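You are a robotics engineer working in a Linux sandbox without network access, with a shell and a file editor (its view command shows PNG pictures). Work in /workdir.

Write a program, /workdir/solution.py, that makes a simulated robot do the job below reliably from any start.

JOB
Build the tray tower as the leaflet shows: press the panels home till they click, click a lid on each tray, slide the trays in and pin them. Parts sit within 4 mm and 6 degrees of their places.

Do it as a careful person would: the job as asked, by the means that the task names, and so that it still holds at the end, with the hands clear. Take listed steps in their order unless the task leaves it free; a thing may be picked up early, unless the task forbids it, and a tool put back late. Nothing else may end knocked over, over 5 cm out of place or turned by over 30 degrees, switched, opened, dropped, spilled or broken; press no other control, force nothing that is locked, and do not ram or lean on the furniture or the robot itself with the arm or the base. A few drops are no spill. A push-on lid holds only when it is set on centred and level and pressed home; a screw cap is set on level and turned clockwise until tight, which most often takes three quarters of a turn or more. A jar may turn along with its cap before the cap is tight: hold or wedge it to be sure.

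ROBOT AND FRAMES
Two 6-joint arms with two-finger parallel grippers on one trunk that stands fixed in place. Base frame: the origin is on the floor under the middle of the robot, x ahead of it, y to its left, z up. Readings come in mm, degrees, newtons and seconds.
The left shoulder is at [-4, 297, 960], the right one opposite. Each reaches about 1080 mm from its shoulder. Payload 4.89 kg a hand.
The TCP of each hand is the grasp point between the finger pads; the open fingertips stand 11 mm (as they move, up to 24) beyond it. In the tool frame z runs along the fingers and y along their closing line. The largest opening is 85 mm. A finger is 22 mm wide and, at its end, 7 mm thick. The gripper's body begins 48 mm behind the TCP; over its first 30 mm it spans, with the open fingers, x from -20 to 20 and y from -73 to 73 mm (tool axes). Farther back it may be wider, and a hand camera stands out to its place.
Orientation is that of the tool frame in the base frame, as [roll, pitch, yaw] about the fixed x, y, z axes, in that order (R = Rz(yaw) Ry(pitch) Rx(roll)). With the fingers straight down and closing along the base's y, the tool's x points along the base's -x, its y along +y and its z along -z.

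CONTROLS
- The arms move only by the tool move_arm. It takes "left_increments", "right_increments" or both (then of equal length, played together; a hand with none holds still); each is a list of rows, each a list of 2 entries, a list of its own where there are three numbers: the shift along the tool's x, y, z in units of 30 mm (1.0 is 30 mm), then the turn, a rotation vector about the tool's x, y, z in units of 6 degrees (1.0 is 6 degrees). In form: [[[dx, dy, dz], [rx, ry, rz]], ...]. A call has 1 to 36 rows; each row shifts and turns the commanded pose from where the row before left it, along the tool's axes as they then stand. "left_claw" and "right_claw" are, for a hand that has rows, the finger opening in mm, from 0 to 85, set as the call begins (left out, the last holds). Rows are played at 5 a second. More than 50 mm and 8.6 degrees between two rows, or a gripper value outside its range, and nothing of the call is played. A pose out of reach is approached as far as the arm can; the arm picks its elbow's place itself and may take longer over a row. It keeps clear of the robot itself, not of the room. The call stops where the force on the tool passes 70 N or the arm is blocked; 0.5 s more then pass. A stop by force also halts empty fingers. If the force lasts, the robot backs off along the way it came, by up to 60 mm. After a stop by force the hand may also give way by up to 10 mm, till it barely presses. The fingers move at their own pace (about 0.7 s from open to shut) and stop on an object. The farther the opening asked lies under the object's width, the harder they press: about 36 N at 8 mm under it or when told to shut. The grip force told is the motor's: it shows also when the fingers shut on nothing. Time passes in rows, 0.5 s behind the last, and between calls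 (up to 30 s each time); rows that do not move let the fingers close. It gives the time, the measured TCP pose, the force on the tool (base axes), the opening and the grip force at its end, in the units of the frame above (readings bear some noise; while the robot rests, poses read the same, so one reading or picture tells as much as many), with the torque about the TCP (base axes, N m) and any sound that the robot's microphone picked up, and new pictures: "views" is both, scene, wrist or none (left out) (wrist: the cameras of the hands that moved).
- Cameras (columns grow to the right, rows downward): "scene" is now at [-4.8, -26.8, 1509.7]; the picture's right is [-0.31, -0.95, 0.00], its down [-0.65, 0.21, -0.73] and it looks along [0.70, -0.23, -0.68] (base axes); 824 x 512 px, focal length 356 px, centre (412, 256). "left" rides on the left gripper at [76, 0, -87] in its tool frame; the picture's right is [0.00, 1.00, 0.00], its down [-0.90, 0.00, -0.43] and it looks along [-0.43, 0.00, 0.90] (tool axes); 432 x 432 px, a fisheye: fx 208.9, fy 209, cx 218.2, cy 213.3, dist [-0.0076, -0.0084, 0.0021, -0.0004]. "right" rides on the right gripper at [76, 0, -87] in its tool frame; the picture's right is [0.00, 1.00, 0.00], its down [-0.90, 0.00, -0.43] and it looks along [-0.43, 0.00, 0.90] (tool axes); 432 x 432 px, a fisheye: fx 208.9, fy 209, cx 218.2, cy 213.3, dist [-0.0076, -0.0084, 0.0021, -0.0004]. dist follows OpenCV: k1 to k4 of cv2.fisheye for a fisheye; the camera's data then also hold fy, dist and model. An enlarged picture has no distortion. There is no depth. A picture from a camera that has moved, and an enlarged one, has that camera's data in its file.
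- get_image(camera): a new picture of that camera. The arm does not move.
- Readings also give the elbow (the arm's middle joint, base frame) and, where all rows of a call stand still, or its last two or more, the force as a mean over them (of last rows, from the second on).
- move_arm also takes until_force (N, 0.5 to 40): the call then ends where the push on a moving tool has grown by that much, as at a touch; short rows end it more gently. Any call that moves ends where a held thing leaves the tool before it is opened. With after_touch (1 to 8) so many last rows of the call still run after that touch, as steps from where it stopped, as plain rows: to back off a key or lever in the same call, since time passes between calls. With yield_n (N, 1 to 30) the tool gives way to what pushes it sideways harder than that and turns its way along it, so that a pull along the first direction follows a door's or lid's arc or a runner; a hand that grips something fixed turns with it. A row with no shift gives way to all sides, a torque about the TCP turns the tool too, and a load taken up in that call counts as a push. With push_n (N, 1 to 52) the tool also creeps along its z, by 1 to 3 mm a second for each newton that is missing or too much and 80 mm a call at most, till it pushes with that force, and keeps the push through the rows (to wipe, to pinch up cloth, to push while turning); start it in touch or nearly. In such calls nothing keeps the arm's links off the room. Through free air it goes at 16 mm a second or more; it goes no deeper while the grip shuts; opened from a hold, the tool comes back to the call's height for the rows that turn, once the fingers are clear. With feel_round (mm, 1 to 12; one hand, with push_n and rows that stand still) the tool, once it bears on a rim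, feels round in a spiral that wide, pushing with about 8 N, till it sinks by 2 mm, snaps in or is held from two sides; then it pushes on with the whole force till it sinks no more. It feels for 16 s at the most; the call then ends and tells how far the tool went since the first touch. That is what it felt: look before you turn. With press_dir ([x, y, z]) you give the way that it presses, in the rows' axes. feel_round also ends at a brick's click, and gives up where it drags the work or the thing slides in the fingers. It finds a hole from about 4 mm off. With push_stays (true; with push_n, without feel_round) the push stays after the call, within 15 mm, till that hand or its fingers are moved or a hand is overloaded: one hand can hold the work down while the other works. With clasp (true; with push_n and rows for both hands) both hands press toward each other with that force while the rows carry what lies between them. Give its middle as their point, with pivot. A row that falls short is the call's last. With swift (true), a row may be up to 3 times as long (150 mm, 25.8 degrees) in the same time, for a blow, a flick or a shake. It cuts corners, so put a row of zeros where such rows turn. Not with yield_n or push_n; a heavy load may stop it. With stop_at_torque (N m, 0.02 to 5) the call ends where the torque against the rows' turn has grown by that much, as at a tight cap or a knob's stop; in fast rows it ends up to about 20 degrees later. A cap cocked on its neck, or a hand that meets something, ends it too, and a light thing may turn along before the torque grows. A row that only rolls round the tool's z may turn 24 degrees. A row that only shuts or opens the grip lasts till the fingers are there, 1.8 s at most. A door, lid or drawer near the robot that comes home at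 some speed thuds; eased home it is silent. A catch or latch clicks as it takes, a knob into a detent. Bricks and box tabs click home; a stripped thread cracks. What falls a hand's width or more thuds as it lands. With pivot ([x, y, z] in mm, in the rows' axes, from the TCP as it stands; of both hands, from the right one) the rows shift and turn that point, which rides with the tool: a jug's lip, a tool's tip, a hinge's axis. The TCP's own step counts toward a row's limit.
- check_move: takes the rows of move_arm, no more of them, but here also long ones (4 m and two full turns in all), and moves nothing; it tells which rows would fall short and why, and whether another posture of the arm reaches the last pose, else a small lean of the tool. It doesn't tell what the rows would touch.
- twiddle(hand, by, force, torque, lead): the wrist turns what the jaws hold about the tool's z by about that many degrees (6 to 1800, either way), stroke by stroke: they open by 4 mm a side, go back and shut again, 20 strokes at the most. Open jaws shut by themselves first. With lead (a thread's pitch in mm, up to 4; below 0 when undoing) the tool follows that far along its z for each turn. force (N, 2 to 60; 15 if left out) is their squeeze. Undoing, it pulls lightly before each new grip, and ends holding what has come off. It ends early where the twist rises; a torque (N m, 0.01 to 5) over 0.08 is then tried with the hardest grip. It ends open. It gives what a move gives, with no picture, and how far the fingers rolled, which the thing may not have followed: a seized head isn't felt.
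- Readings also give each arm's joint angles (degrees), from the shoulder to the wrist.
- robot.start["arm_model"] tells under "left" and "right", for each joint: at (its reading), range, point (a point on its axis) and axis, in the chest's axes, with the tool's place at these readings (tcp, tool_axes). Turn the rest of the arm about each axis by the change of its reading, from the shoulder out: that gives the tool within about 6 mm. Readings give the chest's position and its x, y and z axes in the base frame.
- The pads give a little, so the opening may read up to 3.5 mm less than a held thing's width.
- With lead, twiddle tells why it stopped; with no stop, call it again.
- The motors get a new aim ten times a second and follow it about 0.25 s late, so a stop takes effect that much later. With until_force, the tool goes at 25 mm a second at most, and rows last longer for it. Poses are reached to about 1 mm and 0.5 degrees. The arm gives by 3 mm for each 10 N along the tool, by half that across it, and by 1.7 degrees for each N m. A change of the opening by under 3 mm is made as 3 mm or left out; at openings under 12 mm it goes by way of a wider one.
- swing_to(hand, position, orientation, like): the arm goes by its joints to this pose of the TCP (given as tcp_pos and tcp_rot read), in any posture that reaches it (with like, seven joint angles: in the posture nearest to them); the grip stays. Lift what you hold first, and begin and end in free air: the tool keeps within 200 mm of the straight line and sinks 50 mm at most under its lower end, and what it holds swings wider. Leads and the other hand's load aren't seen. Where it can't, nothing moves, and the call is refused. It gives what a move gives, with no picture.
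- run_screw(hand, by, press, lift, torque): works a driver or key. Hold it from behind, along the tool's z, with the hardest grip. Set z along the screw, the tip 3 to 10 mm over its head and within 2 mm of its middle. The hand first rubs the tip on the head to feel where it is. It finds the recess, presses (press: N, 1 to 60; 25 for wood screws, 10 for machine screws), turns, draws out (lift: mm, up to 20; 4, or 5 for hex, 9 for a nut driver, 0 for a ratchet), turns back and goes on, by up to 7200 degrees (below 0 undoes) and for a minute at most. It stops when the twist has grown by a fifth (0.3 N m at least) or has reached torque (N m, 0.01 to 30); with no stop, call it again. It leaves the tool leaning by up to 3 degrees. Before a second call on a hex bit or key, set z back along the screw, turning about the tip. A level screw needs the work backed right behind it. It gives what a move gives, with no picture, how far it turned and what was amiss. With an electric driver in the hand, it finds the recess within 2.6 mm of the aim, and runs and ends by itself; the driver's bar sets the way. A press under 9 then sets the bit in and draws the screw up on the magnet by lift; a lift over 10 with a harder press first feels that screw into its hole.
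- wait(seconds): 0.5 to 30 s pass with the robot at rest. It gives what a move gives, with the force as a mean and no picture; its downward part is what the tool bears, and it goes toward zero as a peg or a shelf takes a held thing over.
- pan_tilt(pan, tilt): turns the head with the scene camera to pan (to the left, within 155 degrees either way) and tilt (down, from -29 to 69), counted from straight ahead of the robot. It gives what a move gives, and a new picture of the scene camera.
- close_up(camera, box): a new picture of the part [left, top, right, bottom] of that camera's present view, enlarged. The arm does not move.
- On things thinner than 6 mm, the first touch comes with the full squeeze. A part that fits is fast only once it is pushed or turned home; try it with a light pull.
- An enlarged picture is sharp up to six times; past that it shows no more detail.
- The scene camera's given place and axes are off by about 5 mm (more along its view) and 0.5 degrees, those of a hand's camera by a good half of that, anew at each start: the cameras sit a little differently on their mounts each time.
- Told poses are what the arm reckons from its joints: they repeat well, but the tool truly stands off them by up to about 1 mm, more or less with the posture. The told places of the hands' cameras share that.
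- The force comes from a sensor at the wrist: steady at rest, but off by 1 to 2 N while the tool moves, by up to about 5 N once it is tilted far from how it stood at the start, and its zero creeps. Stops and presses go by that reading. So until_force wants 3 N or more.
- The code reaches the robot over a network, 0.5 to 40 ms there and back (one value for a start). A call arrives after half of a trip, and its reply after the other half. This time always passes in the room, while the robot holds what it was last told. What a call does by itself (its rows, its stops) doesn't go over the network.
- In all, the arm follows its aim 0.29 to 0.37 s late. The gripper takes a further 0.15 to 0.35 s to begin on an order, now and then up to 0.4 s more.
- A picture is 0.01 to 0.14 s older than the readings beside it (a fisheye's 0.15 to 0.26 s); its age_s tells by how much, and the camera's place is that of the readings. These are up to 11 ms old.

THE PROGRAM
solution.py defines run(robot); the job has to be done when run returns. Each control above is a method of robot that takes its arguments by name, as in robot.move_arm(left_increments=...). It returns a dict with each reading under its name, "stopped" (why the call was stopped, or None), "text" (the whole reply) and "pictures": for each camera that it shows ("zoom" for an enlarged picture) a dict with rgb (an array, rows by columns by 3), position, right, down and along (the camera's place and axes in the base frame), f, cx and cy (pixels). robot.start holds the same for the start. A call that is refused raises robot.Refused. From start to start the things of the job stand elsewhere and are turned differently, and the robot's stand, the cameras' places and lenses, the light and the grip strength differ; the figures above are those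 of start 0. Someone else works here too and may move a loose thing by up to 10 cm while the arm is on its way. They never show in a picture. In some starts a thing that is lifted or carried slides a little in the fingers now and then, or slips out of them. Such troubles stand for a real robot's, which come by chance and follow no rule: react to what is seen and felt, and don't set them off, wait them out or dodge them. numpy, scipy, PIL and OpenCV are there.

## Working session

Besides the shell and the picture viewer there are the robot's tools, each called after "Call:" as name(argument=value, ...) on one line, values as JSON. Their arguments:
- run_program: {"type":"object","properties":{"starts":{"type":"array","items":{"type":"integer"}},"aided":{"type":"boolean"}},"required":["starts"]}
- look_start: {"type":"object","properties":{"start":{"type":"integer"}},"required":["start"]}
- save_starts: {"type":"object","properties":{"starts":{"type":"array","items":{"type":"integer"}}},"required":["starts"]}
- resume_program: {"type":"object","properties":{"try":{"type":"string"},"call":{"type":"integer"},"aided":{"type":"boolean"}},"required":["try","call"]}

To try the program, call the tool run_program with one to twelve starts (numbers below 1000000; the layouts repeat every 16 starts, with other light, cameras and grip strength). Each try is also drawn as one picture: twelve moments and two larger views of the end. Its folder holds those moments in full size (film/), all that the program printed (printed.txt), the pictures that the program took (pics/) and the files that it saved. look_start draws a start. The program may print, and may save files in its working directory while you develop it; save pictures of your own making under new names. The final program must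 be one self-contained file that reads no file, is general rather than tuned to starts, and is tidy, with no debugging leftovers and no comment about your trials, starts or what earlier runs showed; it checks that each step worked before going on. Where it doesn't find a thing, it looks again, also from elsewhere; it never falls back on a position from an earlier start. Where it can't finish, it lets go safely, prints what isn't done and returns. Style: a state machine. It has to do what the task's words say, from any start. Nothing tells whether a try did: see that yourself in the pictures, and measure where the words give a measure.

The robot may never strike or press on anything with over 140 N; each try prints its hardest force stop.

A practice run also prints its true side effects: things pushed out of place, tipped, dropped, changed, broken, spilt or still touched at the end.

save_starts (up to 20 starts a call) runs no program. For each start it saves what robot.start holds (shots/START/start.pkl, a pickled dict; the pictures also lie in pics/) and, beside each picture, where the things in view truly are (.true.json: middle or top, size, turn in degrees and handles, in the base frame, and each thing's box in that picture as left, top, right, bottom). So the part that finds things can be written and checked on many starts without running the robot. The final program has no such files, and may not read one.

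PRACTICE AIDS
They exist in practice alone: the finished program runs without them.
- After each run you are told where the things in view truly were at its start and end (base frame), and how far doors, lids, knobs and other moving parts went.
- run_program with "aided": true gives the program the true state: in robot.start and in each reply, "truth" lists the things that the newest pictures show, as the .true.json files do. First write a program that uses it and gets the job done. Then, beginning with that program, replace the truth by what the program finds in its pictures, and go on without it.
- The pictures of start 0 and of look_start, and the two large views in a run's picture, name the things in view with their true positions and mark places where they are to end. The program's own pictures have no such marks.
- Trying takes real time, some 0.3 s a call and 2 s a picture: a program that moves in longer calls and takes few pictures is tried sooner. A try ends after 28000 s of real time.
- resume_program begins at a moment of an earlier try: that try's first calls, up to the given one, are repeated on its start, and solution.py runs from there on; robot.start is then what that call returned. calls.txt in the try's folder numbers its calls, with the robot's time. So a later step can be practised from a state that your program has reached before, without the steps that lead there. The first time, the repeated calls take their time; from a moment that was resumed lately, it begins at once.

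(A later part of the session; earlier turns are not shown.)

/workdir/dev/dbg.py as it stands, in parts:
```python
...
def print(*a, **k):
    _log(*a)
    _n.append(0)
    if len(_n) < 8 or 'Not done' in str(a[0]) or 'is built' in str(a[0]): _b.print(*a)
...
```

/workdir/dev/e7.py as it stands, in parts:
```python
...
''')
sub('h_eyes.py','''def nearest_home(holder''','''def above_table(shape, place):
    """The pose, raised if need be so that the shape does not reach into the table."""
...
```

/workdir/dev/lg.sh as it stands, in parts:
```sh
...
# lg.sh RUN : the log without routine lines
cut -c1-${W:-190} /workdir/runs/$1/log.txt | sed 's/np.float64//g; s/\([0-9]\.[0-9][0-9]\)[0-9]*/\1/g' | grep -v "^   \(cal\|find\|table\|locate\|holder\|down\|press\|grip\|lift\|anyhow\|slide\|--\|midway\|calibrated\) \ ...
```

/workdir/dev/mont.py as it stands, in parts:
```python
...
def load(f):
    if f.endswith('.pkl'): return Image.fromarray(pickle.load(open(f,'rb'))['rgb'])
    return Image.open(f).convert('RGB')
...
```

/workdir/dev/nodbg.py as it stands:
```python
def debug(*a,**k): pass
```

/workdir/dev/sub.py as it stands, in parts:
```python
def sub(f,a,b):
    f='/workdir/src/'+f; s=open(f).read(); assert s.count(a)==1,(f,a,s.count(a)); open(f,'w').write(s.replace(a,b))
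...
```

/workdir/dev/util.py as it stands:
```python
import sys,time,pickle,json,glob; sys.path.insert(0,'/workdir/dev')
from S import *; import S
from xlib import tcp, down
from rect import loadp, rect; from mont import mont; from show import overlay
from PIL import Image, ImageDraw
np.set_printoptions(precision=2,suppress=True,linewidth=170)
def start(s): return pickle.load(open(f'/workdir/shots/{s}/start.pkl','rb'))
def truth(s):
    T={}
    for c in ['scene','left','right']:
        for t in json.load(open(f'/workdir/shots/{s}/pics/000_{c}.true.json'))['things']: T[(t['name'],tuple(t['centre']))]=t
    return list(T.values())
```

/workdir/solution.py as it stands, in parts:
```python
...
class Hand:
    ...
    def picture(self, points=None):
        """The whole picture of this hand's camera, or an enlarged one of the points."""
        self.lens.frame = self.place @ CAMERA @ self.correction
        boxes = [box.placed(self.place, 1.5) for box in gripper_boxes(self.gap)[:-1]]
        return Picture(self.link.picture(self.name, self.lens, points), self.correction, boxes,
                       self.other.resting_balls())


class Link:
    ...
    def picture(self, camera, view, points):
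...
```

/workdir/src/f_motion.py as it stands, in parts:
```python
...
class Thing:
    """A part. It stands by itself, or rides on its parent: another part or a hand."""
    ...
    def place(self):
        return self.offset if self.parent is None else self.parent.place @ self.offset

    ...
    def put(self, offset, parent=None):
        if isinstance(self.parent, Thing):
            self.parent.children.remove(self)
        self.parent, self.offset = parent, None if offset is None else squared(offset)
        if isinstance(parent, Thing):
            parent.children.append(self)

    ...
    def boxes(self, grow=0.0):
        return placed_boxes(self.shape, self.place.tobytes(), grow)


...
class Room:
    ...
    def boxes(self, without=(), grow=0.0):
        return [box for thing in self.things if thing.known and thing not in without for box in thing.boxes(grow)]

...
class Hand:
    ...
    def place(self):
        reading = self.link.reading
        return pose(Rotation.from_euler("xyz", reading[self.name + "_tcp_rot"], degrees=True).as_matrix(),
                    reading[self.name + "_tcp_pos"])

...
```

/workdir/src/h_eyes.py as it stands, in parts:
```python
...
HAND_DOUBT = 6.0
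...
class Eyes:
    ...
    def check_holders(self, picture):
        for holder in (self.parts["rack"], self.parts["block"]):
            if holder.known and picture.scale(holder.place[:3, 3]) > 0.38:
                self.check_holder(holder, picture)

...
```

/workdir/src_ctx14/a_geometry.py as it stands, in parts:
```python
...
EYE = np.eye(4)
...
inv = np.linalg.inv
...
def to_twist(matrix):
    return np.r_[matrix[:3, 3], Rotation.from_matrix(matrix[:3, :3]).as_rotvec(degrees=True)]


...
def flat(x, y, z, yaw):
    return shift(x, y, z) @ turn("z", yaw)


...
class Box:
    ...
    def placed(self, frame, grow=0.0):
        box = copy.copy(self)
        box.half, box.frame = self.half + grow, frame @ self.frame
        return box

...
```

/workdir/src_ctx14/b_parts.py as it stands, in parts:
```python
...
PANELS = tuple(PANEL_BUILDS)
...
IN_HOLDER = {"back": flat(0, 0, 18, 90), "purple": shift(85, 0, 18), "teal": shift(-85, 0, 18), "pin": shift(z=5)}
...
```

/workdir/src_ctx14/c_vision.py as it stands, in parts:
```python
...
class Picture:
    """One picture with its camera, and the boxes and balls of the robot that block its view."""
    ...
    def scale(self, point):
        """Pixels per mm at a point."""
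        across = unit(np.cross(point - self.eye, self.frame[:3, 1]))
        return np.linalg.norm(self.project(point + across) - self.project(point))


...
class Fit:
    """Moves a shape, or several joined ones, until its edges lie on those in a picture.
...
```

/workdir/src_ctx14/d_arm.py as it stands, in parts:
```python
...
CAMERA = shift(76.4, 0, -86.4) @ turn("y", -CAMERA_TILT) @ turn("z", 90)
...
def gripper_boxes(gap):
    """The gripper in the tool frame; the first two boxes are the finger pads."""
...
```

View /workdir/m0.png

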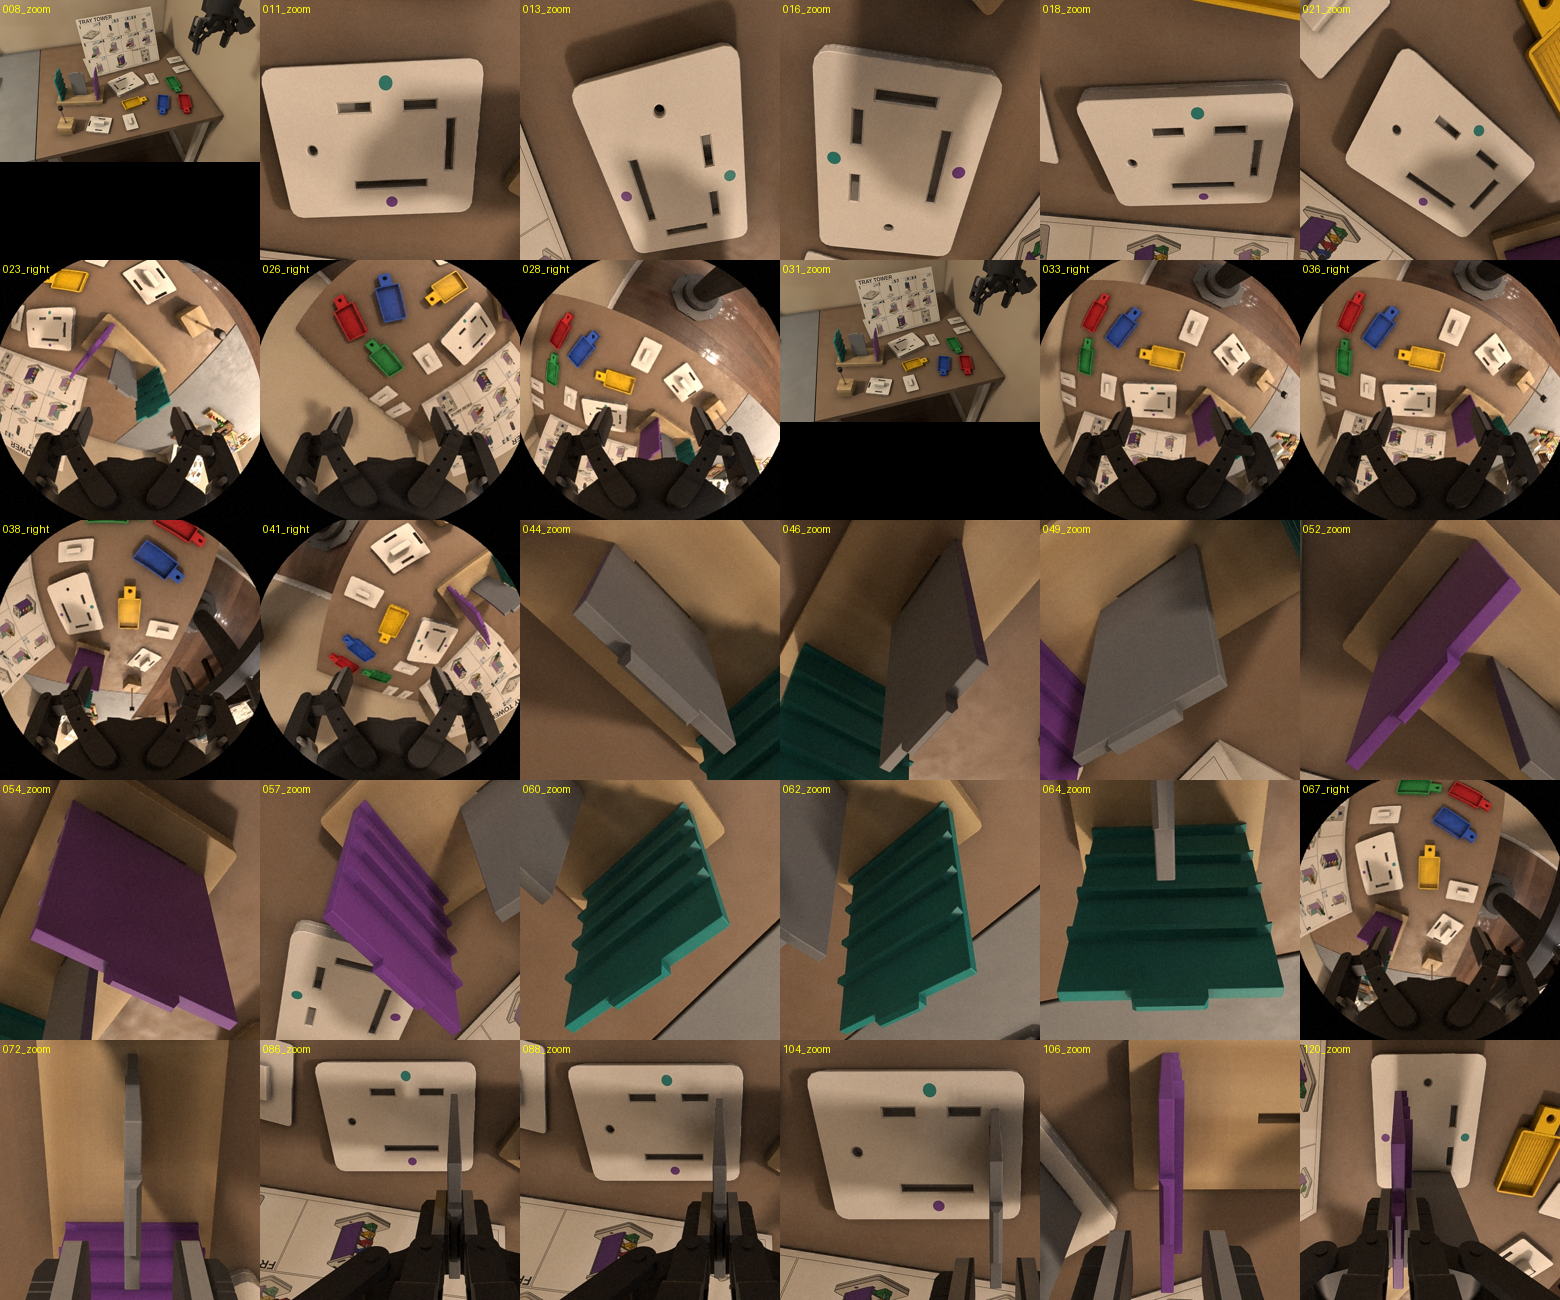

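```bash
cd /workdir/dev && cat > x18.py <<'EOF'
from v import *
run='/workdir/runs/053_start521/pics/'
def P(n):
    d=json.load(open(run+n+'.json')); d['rgb']=np.array(Image.open(run+n+'.png').convert('RGB')); p=Picture(d)
    tool=p.told@inv(CAMERA); p.boxes=[b.placed(tool,1.5) for b in gripper_boxes(85)[:-1]]; return p
rack=Thing('rack'); rack.put(flat(792,30,740,-103)); parts=[]
for k in PANELS:
    t=Thing(k); t.put(IN_HOLDER[k],rack); parts.append(t)
for n in ('023_right','026_right','028_right','033_right','036_right','038_right','041_right','067_right'):
    p=P(n)
    bare=Fit([(rack.shape,EYE)],rack.place,p,(10,10,1.5,.1,.1,5),[b for t in parts for b in t.boxes(1)])
    out=[]
    for t in parts:
        f=Fit([(t.shape,EYE)],bare.place@t.offset,p,(1,1,1,.2,.2,1),[b for o in parts+[rack] if o is not t for b in o.boxes(1)])
        out.append((round(f.match,2),f.silhouette))
    print(n,round(p.scale(rack.place[:3,3]),2),round(bare.match,2),bare.silhouette,bare.spread[[0,1,5]],to_twist(inv(rack.place)@bare.place)[[0,1,5]],str(out).replace('np.float64',''))
EOF
python3 x18.py
```

```text
023_right 0.62 0.96 69 [0.26 0.31 0.17] [-3.72  2.31 -0.32] [((0.58), 124), ((0.76), 122), ((0.61), 107)]
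026_right 0.38 0.75 11 [1.98 4.09 2.42] [-12.25  -2.69   2.42] [(0.0, 0), (0.0, 0), (0.0, 0)]
028_right 0.44 0.65 13 [0.83 0.81 0.26] [ 1.27 -1.97 -0.33] [((0.57), 52), ((0.77), 121), ((0.65), 38)]
033_right 0.47 0.64 12 [0.86 0.39 0.21] [ 2.09  0.01 -0.21] [(0.0, 0), ((0.8), 91), ((1.0), 20)]
036_right 0.46 0.54 13 [0.97 0.49 0.22] [ 1.56  0.53 -0.15] [(0.0, 0), ((0.79), 89), ((1.0), 20)]
038_right 0.43 0.78 64 [1.34 1.02 0.72] [ 1.84 -3.21 -0.16] [(0.0, 0), ((0.76), 116), ((0.8), 51)]
041_right 0.57 0.84 22 [0.28 0.69 0.19] [ 4.02  0.76 -0.24] [((0.73), 99), ((0.92), 132), (0.0, 0)]
067_right 0.46 0.9 96 [0.94 0.24 0.21] [ 2.01 -1.77 -0.32] [(0.0, 0), ((0.6), 149), ((0.71), 59)]
```

```bash
cd /workdir/dev && cat > /tmp/e.py <<'EOF'
from sub import *
sub('h_eyes.py','''            if holder.known and picture.scale(holder.place[:3, 3]) > 0.38:
''','''            if holder.known and holder.doubt <= HAND_DOUBT and picture.scale(holder.place[:3, 3]) > 0.38:
''')
EOF
PYTHONPATH=. python3 /tmp/e.py && cd .. && python3 dev/final.py && cp solution.py dev/sol_055.py && rm -rf src_ctx14 && cp -r src src_ctx14 && ./build.sh dev/dbg.py dev/drop.py dev/drop4.py && tail -12 solution.py
```

```text
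once: ['check', 'numpy', 'press', 'slide', 'thread']
unused in guesses {'score'}
undefined: set() 2662 lines
Hand.play = _dplay


# dev: panels and pin only, each dropped once (the pin goes into the bare base)
STEPS = PANELS + ("top", "pin")
def run(robot):
    rng = np.random.default_rng(int(robot.start['pictures']['scene']['rgb'].sum()) % 100000)
    for name in PANELS:
        DROPS[name] = [rng.choice([rng.uniform(35, 55), rng.uniform(55, 110), rng.uniform(110, 250)])]
    DROPS['pin'] = [rng.uniform(45, 200)]
    _log(DROPS)
    Builder(robot).run()
```

Call:
run_program(starts=[403,404,406,409,412,415])

```text
start 403: the program ran to its end; ended at 537 s after 302 calls; force stops 0; side effects: none; picture: runs/055_start403/film.png
truly, at the start (base frame, mm): tower base middle [748.0, -346.0, 749.0], turned -84.0 degrees; green drill tray middle [613.0, -580.0, 747.0], turned -86.0 degrees; yellow drill tray middle [583.0, -417.0, 747.0], turned -15.0 degrees; red drill tray middle [701.0, -729.0, 747.0], turned -74.0 degrees; blue drill tray middle [554.0, -700.0, 747.0], turned -9.0 degrees; locking pin middle [689.0, -82.0, 815.0], turned -62.0 degrees; teal tower side middle [808.0, -63.0, 822.0], turned -82.0 degrees; tower back middle [819.0, -145.0, 822.0], turned -82.0 degrees; purple tower side middle [830.0, -227.0, 822.0], turned -82.0 degrees; tower top middle [582.0, -188.0, 754.0], turned 6.0 degrees; tray lid middle [830.0, -553.0, 747.0], turned -69.0 degrees; tray lid middle [832.0, -461.0, 747.0], turned -85.0 degrees; tray lid middle [842.0, -681.0, 747.0], turned -60.0 degrees; tray lid middle [691.0, -470.0, 747.0], turned -79.0 degrees; pin block middle [689.0, -82.0, 762.0], turned -62.0 degrees
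truly, at the end (base frame, mm): tower base middle [746.0, -345.0, 749.0], turned -85.0 degrees; green drill tray middle [613.0, -580.0, 747.0], turned -86.0 degrees; yellow drill tray middle [583.0, -417.0, 747.0], turned -15.0 degrees; red drill tray middle [701.0, -729.0, 747.0], turned -74.0 degrees; blue drill tray middle [554.0, -700.0, 747.0], turned -9.0 degrees; locking pin middle [695.0, -345.0, 816.0], turned -80.0 degrees; teal tower side middle [754.0, -316.0, 822.0], turned -85.0 degrees; tower back middle [805.0, -340.0, 822.0], turned -84.0 degrees; purple tower side middle [759.0, -373.0, 822.0], turned -85.0 degrees; tower top middle [761.0, -344.0, 904.0], turned -84.0 degrees; tray lid middle [830.0, -553.0, 747.0], turned -69.0 degrees; tray lid middle [832.0, -461.0, 747.0], turned -85.0 degrees; tray lid middle [842.0, -681.0, 747.0], turned -60.0 degrees; tray lid middle [691.0, -470.0, 747.0], turned -79.0 degrees
carry: the right hand was stopped on its way: the held thing left the tool (induced)
pick: the purple does not come up
pick: the purple does not stand in its holder
pick: the purple does not stand in its holder
pick: the purple does not stand in its holder
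pick: the purple does not stand in its holder
The tray tower is built and pinned.

start 404: the program ran to its end; ended at 317 s after 142 calls; force stops 0; side effects: none; picture: runs/055_start404/film.png
truly, at the start (base frame, mm): tower base middle [748.0, -193.0, 749.0], turned -82.0 degrees; green drill tray middle [667.0, -485.0, 747.0], turned -90.0 degrees; yellow drill tray middle [580.0, -274.0, 747.0], turned 76.0 degrees; red drill tray middle [595.0, -568.0, 747.0], turned 94.0 degrees; blue drill tray middle [616.0, -405.0, 747.0], turned -98.0 degrees; locking pin middle [656.0, 82.0, 815.0], turned -71.0 degrees; teal tower side middle [805.0, 99.0, 822.0], turned -79.0 degrees; tower back middle [820.0, 18.0, 822.0], turned -79.0 degrees; purple tower side middle [835.0, -63.0, 822.0], turned -79.0 degrees; tower top middle [654.0, -47.0, 754.0], turned 111.0 degrees; tray lid middle [864.0, -476.0, 747.0], turned -92.0 degrees; tray lid middle [742.0, -313.0, 747.0], turned -87.0 degrees; tray lid middle [818.0, -567.0, 747.0], turned -124.0 degrees; tray lid middle [889.0, -401.0, 747.0], turned -86.0 degrees; pin block middle [656.0, 82.0, 762.0], turned -71.0 degrees; panel rack middle [820.0, 18.0, 749.0], turned -79.0 degrees
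truly, at the end (base frame, mm): tower base middle [748.0, -193.0, 749.0], turned -82.0 degrees; green drill tray middle [667.0, -485.0, 747.0], turned -90.0 degrees; yellow drill tray middle [580.0, -274.0, 747.0], turned 76.0 degrees; red drill tray middle [595.0, -568.0, 747.0], turned 94.0 degrees; blue drill tray middle [616.0, -405.0, 747.0], turned -98.0 degrees; locking pin middle [656.0, 82.0, 815.0], turned -71.0 degrees; teal tower side middle [805.0, 99.0, 822.0], turned -79.0 degrees; tower back middle [828.0, 20.0, 822.0], turned -79.0 degrees; purple tower side middle [835.0, -63.0, 822.0], turned -79.0 degrees; tower top middle [654.0, -47.0, 754.0], turned 111.0 degrees; tray lid middle [864.0, -476.0, 747.0], turned -92.0 degrees; tray lid middle [742.0, -313.0, 747.0], turned -87.0 degrees; tray lid middle [818.0, -567.0, 747.0], turned -124.0 degrees; tray lid middle [889.0, -401.0, 747.0], turned -86.0 degrees
pick: the back does not come up
pick: the back does not stand in its holder
pick: the back does not stand in its holder
pick: the back does not stand in its holder
pick: the back does not stand in its holder
pick: the back does not stand in its holder
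Not done: back, purple, teal, top, pin

start 406: the program ran to its end; ended at 567 s after 284 calls; force stops 0; side effects: none; picture: runs/055_start406/film.png
truly, at the start (base frame, mm): tower base middle [823.0, -223.0, 749.0], turned -109.0 degrees; green drill tray middle [729.0, -535.0, 747.0], turned -90.0 degrees; yellow drill tray middle [638.0, -321.0, 747.0], turned 134.0 degrees; red drill tray middle [700.0, -637.0, 747.0], turned -87.0 degrees; blue drill tray middle [678.0, -445.0, 747.0], turned 81.0 degrees; locking pin middle [690.0, 30.0, 815.0], turned -63.0 degrees; teal tower side middle [867.0, 79.0, 822.0], turned -93.0 degrees; tower back middle [864.0, -3.0, 822.0], turned -93.0 degrees; purple tower side middle [860.0, -86.0, 822.0], turned -93.0 degrees; tower top middle [639.0, -96.0, 754.0], turned -108.0 degrees; tray lid middle [898.0, -532.0, 747.0], turned -94.0 degrees; tray lid middle [795.0, -361.0, 747.0], turned 97.0 degrees; tray lid middle [913.0, -624.0, 747.0], turned -105.0 degrees; tray lid middle [815.0, -450.0, 747.0], turned -86.0 degrees; pin block middle [690.0, 30.0, 762.0], turned -63.0 degrees
truly, at the end (base frame, mm): tower base middle [825.0, -222.0, 749.0], turned -108.0 degrees; green drill tray middle [729.0, -535.0, 747.0], turned -90.0 degrees; yellow drill tray middle [638.0, -321.0, 747.0], turned 134.0 degrees; red drill tray middle [700.0, -637.0, 747.0], turned -87.0 degrees; blue drill tray middle [678.0, -445.0, 747.0], turned 81.0 degrees; locking pin middle [686.0, 32.0, 815.0], turned -63.0 degrees; teal tower side middle [867.0, 87.0, 822.0], turned -93.0 degrees; tower back middle [880.0, -240.0, 822.0], turned -108.0 degrees; purple tower side middle [825.0,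 -252.0, 822.0], turned -108.0 degrees; tower top middle [639.0, -96.0, 754.0], turned -108.0 degrees; tray lid middle [898.0, -532.0, 747.0], turned -94.0 degrees; tray lid middle [795.0, -361.0, 747.0], turned 97.0 degrees; tray lid middle [913.0, -624.0, 747.0], turned -105.0 degrees; tray lid middle [815.0, -450.0, 747.0], turned -86.0 degrees
carry: the right hand was stopped on its way: the held thing left the tool (induced)
pick: the purple does not come up
carry: the right hand was stopped on its way: the held thing left the tool (induced)
pick: the teal does not stand in its holder
pick: the teal does not stand in its holder
pick: the teal does not stand in its holder
Not done: teal, top, pin

start 409: the program crashed; ended at 3508 s after 1379 calls; force stops 0; side effects: tower teal on the floor; picture: runs/055_start409/film.png
truly, at the start (base frame, mm): tower base middle [819.0, -205.0, 749.0], turned 19.0 degrees; green drill tray middle [748.0, -447.0, 747.0], turned -89.0 degrees; yellow drill tray middle [678.0, -215.0, 747.0], turned 8.0 degrees; red drill tray middle [605.0, -446.0, 747.0], turned -105.0 degrees; blue drill tray middle [630.0, -341.0, 747.0], turned -113.0 degrees; locking pin middle [611.0, 107.0, 815.0], turned -107.0 degrees; teal tower side middle [811.0, 110.0, 822.0], turned -103.0 degrees; tower back middle [792.0, 30.0, 822.0], turned -103.0 degrees; purple tower side middle [773.0, -50.0, 822.0], turned -103.0 degrees; tower top middle [593.0, -28.0, 754.0], turned -23.0 degrees; tray lid middle [954.0, -541.0, 747.0], turned 3.0 degrees; tray lid middle [573.0, -164.0, 747.0], turned 90.0 degrees; tray lid middle [864.0, -540.0, 747.0], turned -174.0 degrees; tray lid middle [826.0, -350.0, 747.0],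 turned -88.0 degrees; pin block middle [611.0, 107.0, 762.0], turned -107.0 degrees; panel rack middle [792.0, 30.0, 749.0], turned -103.0 degrees
truly, at the end (base frame, mm): tower base middle [819.0, -203.0, 749.0], turned 19.0 degrees; green drill tray middle [748.0, -447.0, 747.0], turned -89.0 degrees; yellow drill tray middle [678.0, -215.0, 747.0], turned 8.0 degrees; red drill tray middle [605.0, -446.0, 747.0], turned -105.0 degrees; blue drill tray middle [630.0, -341.0, 747.0], turned -113.0 degrees; locking pin middle [609.0, 108.0, 815.0], turned -108.0 degrees; teal tower side middle [632.0, -375.0, 5.0], turned 132.0 degrees; tower back middle [799.0, -148.0, 822.0], turned 20.0 degrees; purple tower side middle [842.0, -184.0, 822.0], turned 19.0 degrees; tower top middle [584.0, -28.0, 754.0], turned -24.0 degrees; tray lid middle [954.0, -541.0, 747.0], turned 3.0 degrees; tray lid middle [573.0, -164.0, 747.0], turned 90.0 degrees; tray lid middle [864.0, -540.0, 747.0], turned -174.0 degrees; tray lid middle [826.0, -350.0, 747.0], turned -88.0 degrees; panel rack middle [792.0, 30.0, 749.0], turned -103.0 degrees; pin block middle [609.0, 108.0, 762.0], turned -108.0 degrees
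carry: the right hand was stopped on its way: the held thing left the tool (induced)
pick: the purple does not come up
carry: the right hand was stopped on its way: the held thing left the tool (induced)
search: cannot find: teal
search: cannot find: teal
search: cannot find: teal
runaway

start 412: the program ran to its end; ended at 511 s after 211 calls; force stops 0; side effects: none; picture: runs/055_start412/film.png
truly, at the start (base frame, mm): tower base middle [786.0, -127.0, 749.0], turned -76.0 degrees; green drill tray middle [754.0, -422.0, 747.0], turned -92.0 degrees; yellow drill tray middle [679.0, -255.0, 747.0], turned 90.0 degrees; red drill tray middle [795.0, -514.0, 747.0], turned -75.0 degrees; blue drill tray middle [767.0, -334.0, 747.0], turned -85.0 degrees; locking pin middle [701.0, 119.0, 815.0], turned -76.0 degrees; teal tower side middle [839.0, 179.0, 822.0], turned -82.0 degrees; tower back middle [850.0, 97.0, 822.0], turned -82.0 degrees; purple tower side middle [862.0, 15.0, 822.0], turned -82.0 degrees; tower top middle [626.0, -30.0, 754.0], turned -86.0 degrees; tray lid middle [990.0, -505.0, 747.0], turned 2.0 degrees; tray lid middle [899.0, -257.0, 747.0], turned -106.0 degrees; tray lid middle [635.0, -412.0, 747.0], turned 170.0 degrees; tray lid middle [912.0, -359.0, 747.0], turned -10.0 degrees; pin block middle [701.0, 119.0, 762.0], turned -76.0 degrees
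truly, at the end (base frame, mm): tower base middle [786.0, -125.0, 749.0], turned -76.0 degrees; green drill tray middle [754.0, -422.0, 747.0], turned -92.0 degrees; yellow drill tray middle [679.0, -255.0, 747.0], turned 90.0 degrees; red drill tray middle [795.0, -514.0, 747.0], turned -75.0 degrees; blue drill tray middle [767.0, -334.0, 747.0], turned -85.0 degrees; locking pin middle [697.0, 119.0, 815.0], turned -79.0 degrees; teal tower side middle [772.0, 55.0, 757.0], turned 8.0 degrees; tower back middle [842.0, -111.0, 822.0], turned -76.0 degrees; purple tower side middle [802.0, -150.0, 822.0], turned -76.0 degrees; tower top middle [625.0, -29.0, 754.0], turned -86.0 degrees; tray lid middle [990.0, -505.0, 747.0], turned 2.0 degrees; tray lid middle [899.0, -257.0, 747.0], turned -106.0 degrees; tray lid middle [635.0, -412.0, 747.0], turned 170.0 degrees; tray lid middle [912.0, -359.0, 747.0], turned -10.0 degrees
pick: the back does not come up
carry: the right hand was stopped on its way: the held thing left the tool (induced)
carry: the left hand was stopped on its way: the held thing left the tool (induced)
plan: no hand gets at the teal part
plan: no hand gets at the teal part
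plan: no hand gets at the teal part
Not done: teal, top, pin

start 415: the program ran to its end; ended at 901 s after 447 calls; force stops 0; side effects: none; picture: runs/055_start415/film.png
truly, at the start (base frame, mm): tower base middle [693.0, 564.0, 749.0], turned -42.0 degrees; green drill tray middle [815.0, 270.0, 747.0], turned -45.0 degrees; yellow drill tray middle [674.0, 319.0, 747.0], turned -1.0 degrees; red drill tray middle [818.0, 146.0, 747.0], turned 142.0 degrees; blue drill tray middle [1038.0, 433.0, 747.0], turned 50.0 degrees; locking pin middle [392.0, 578.0, 815.0], turned -79.0 degrees; teal tower side middle [480.0, 791.0, 822.0], turned -30.0 degrees; tower back middle [552.0, 750.0, 822.0], turned -30.0 degrees; purple tower side middle [624.0, 710.0, 822.0], turned -30.0 degrees; tower top middle [498.0, 499.0, 754.0], turned 113.0 degrees; tray lid middle [873.0, 413.0, 747.0], turned -62.0 degrees; tray lid middle [774.0, 451.0, 747.0], turned -55.0 degrees; tray lid middle [940.0, 271.0, 747.0], turned -18.0 degrees; tray lid middle [599.0, 422.0, 747.0], turned -5.0 degrees; pin block middle [392.0, 578.0, 762.0], turned -79.0 degrees; panel rack middle [552.0, 750.0, 749.0], turned -30.0 degrees
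truly, at the end (base frame, mm): tower base middle [693.0, 563.0, 749.0], turned -42.0 degrees; green drill tray middle [815.0, 270.0, 747.0], turned -45.0 degrees; yellow drill tray middle [674.0, 319.0, 747.0], turned -1.0 degrees; red drill tray middle [818.0, 146.0, 747.0], turned 142.0 degrees; blue drill tray middle [1038.0, 433.0, 747.0], turned 50.0 degrees; locking pin middle [658.0, 524.0, 763.0], turned -40.0 degrees; teal tower side middle [678.0, 590.0, 822.0], turned -42.0 degrees; tower back middle [732.0, 607.0, 822.0], turned -42.0 degrees; purple tower side middle [721.0, 551.0, 822.0], turned -42.0 degrees; tower top middle [703.0, 574.0, 904.0], turned -42.0 degrees; tray lid middle [873.0, 413.0, 747.0], turned -62.0 degrees; tray lid middle [774.0, 451.0, 747.0], turned -55.0 degrees; tray lid middle [940.0, 271.0, 747.0], turned -18.0 degrees; tray lid middle [599.0, 422.0, 747.0], turned -5.0 degrees
carry: the left hand was stopped on its way: the held thing left the tool (induced)
pick: the purple does not come up
pick: the teal does not come up
carry: the left hand was stopped on its way: the held thing left the tool (induced)
pick: the pin is not held as it should be
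pick: the pin is not where it was
The tray tower is built and pinned.
```

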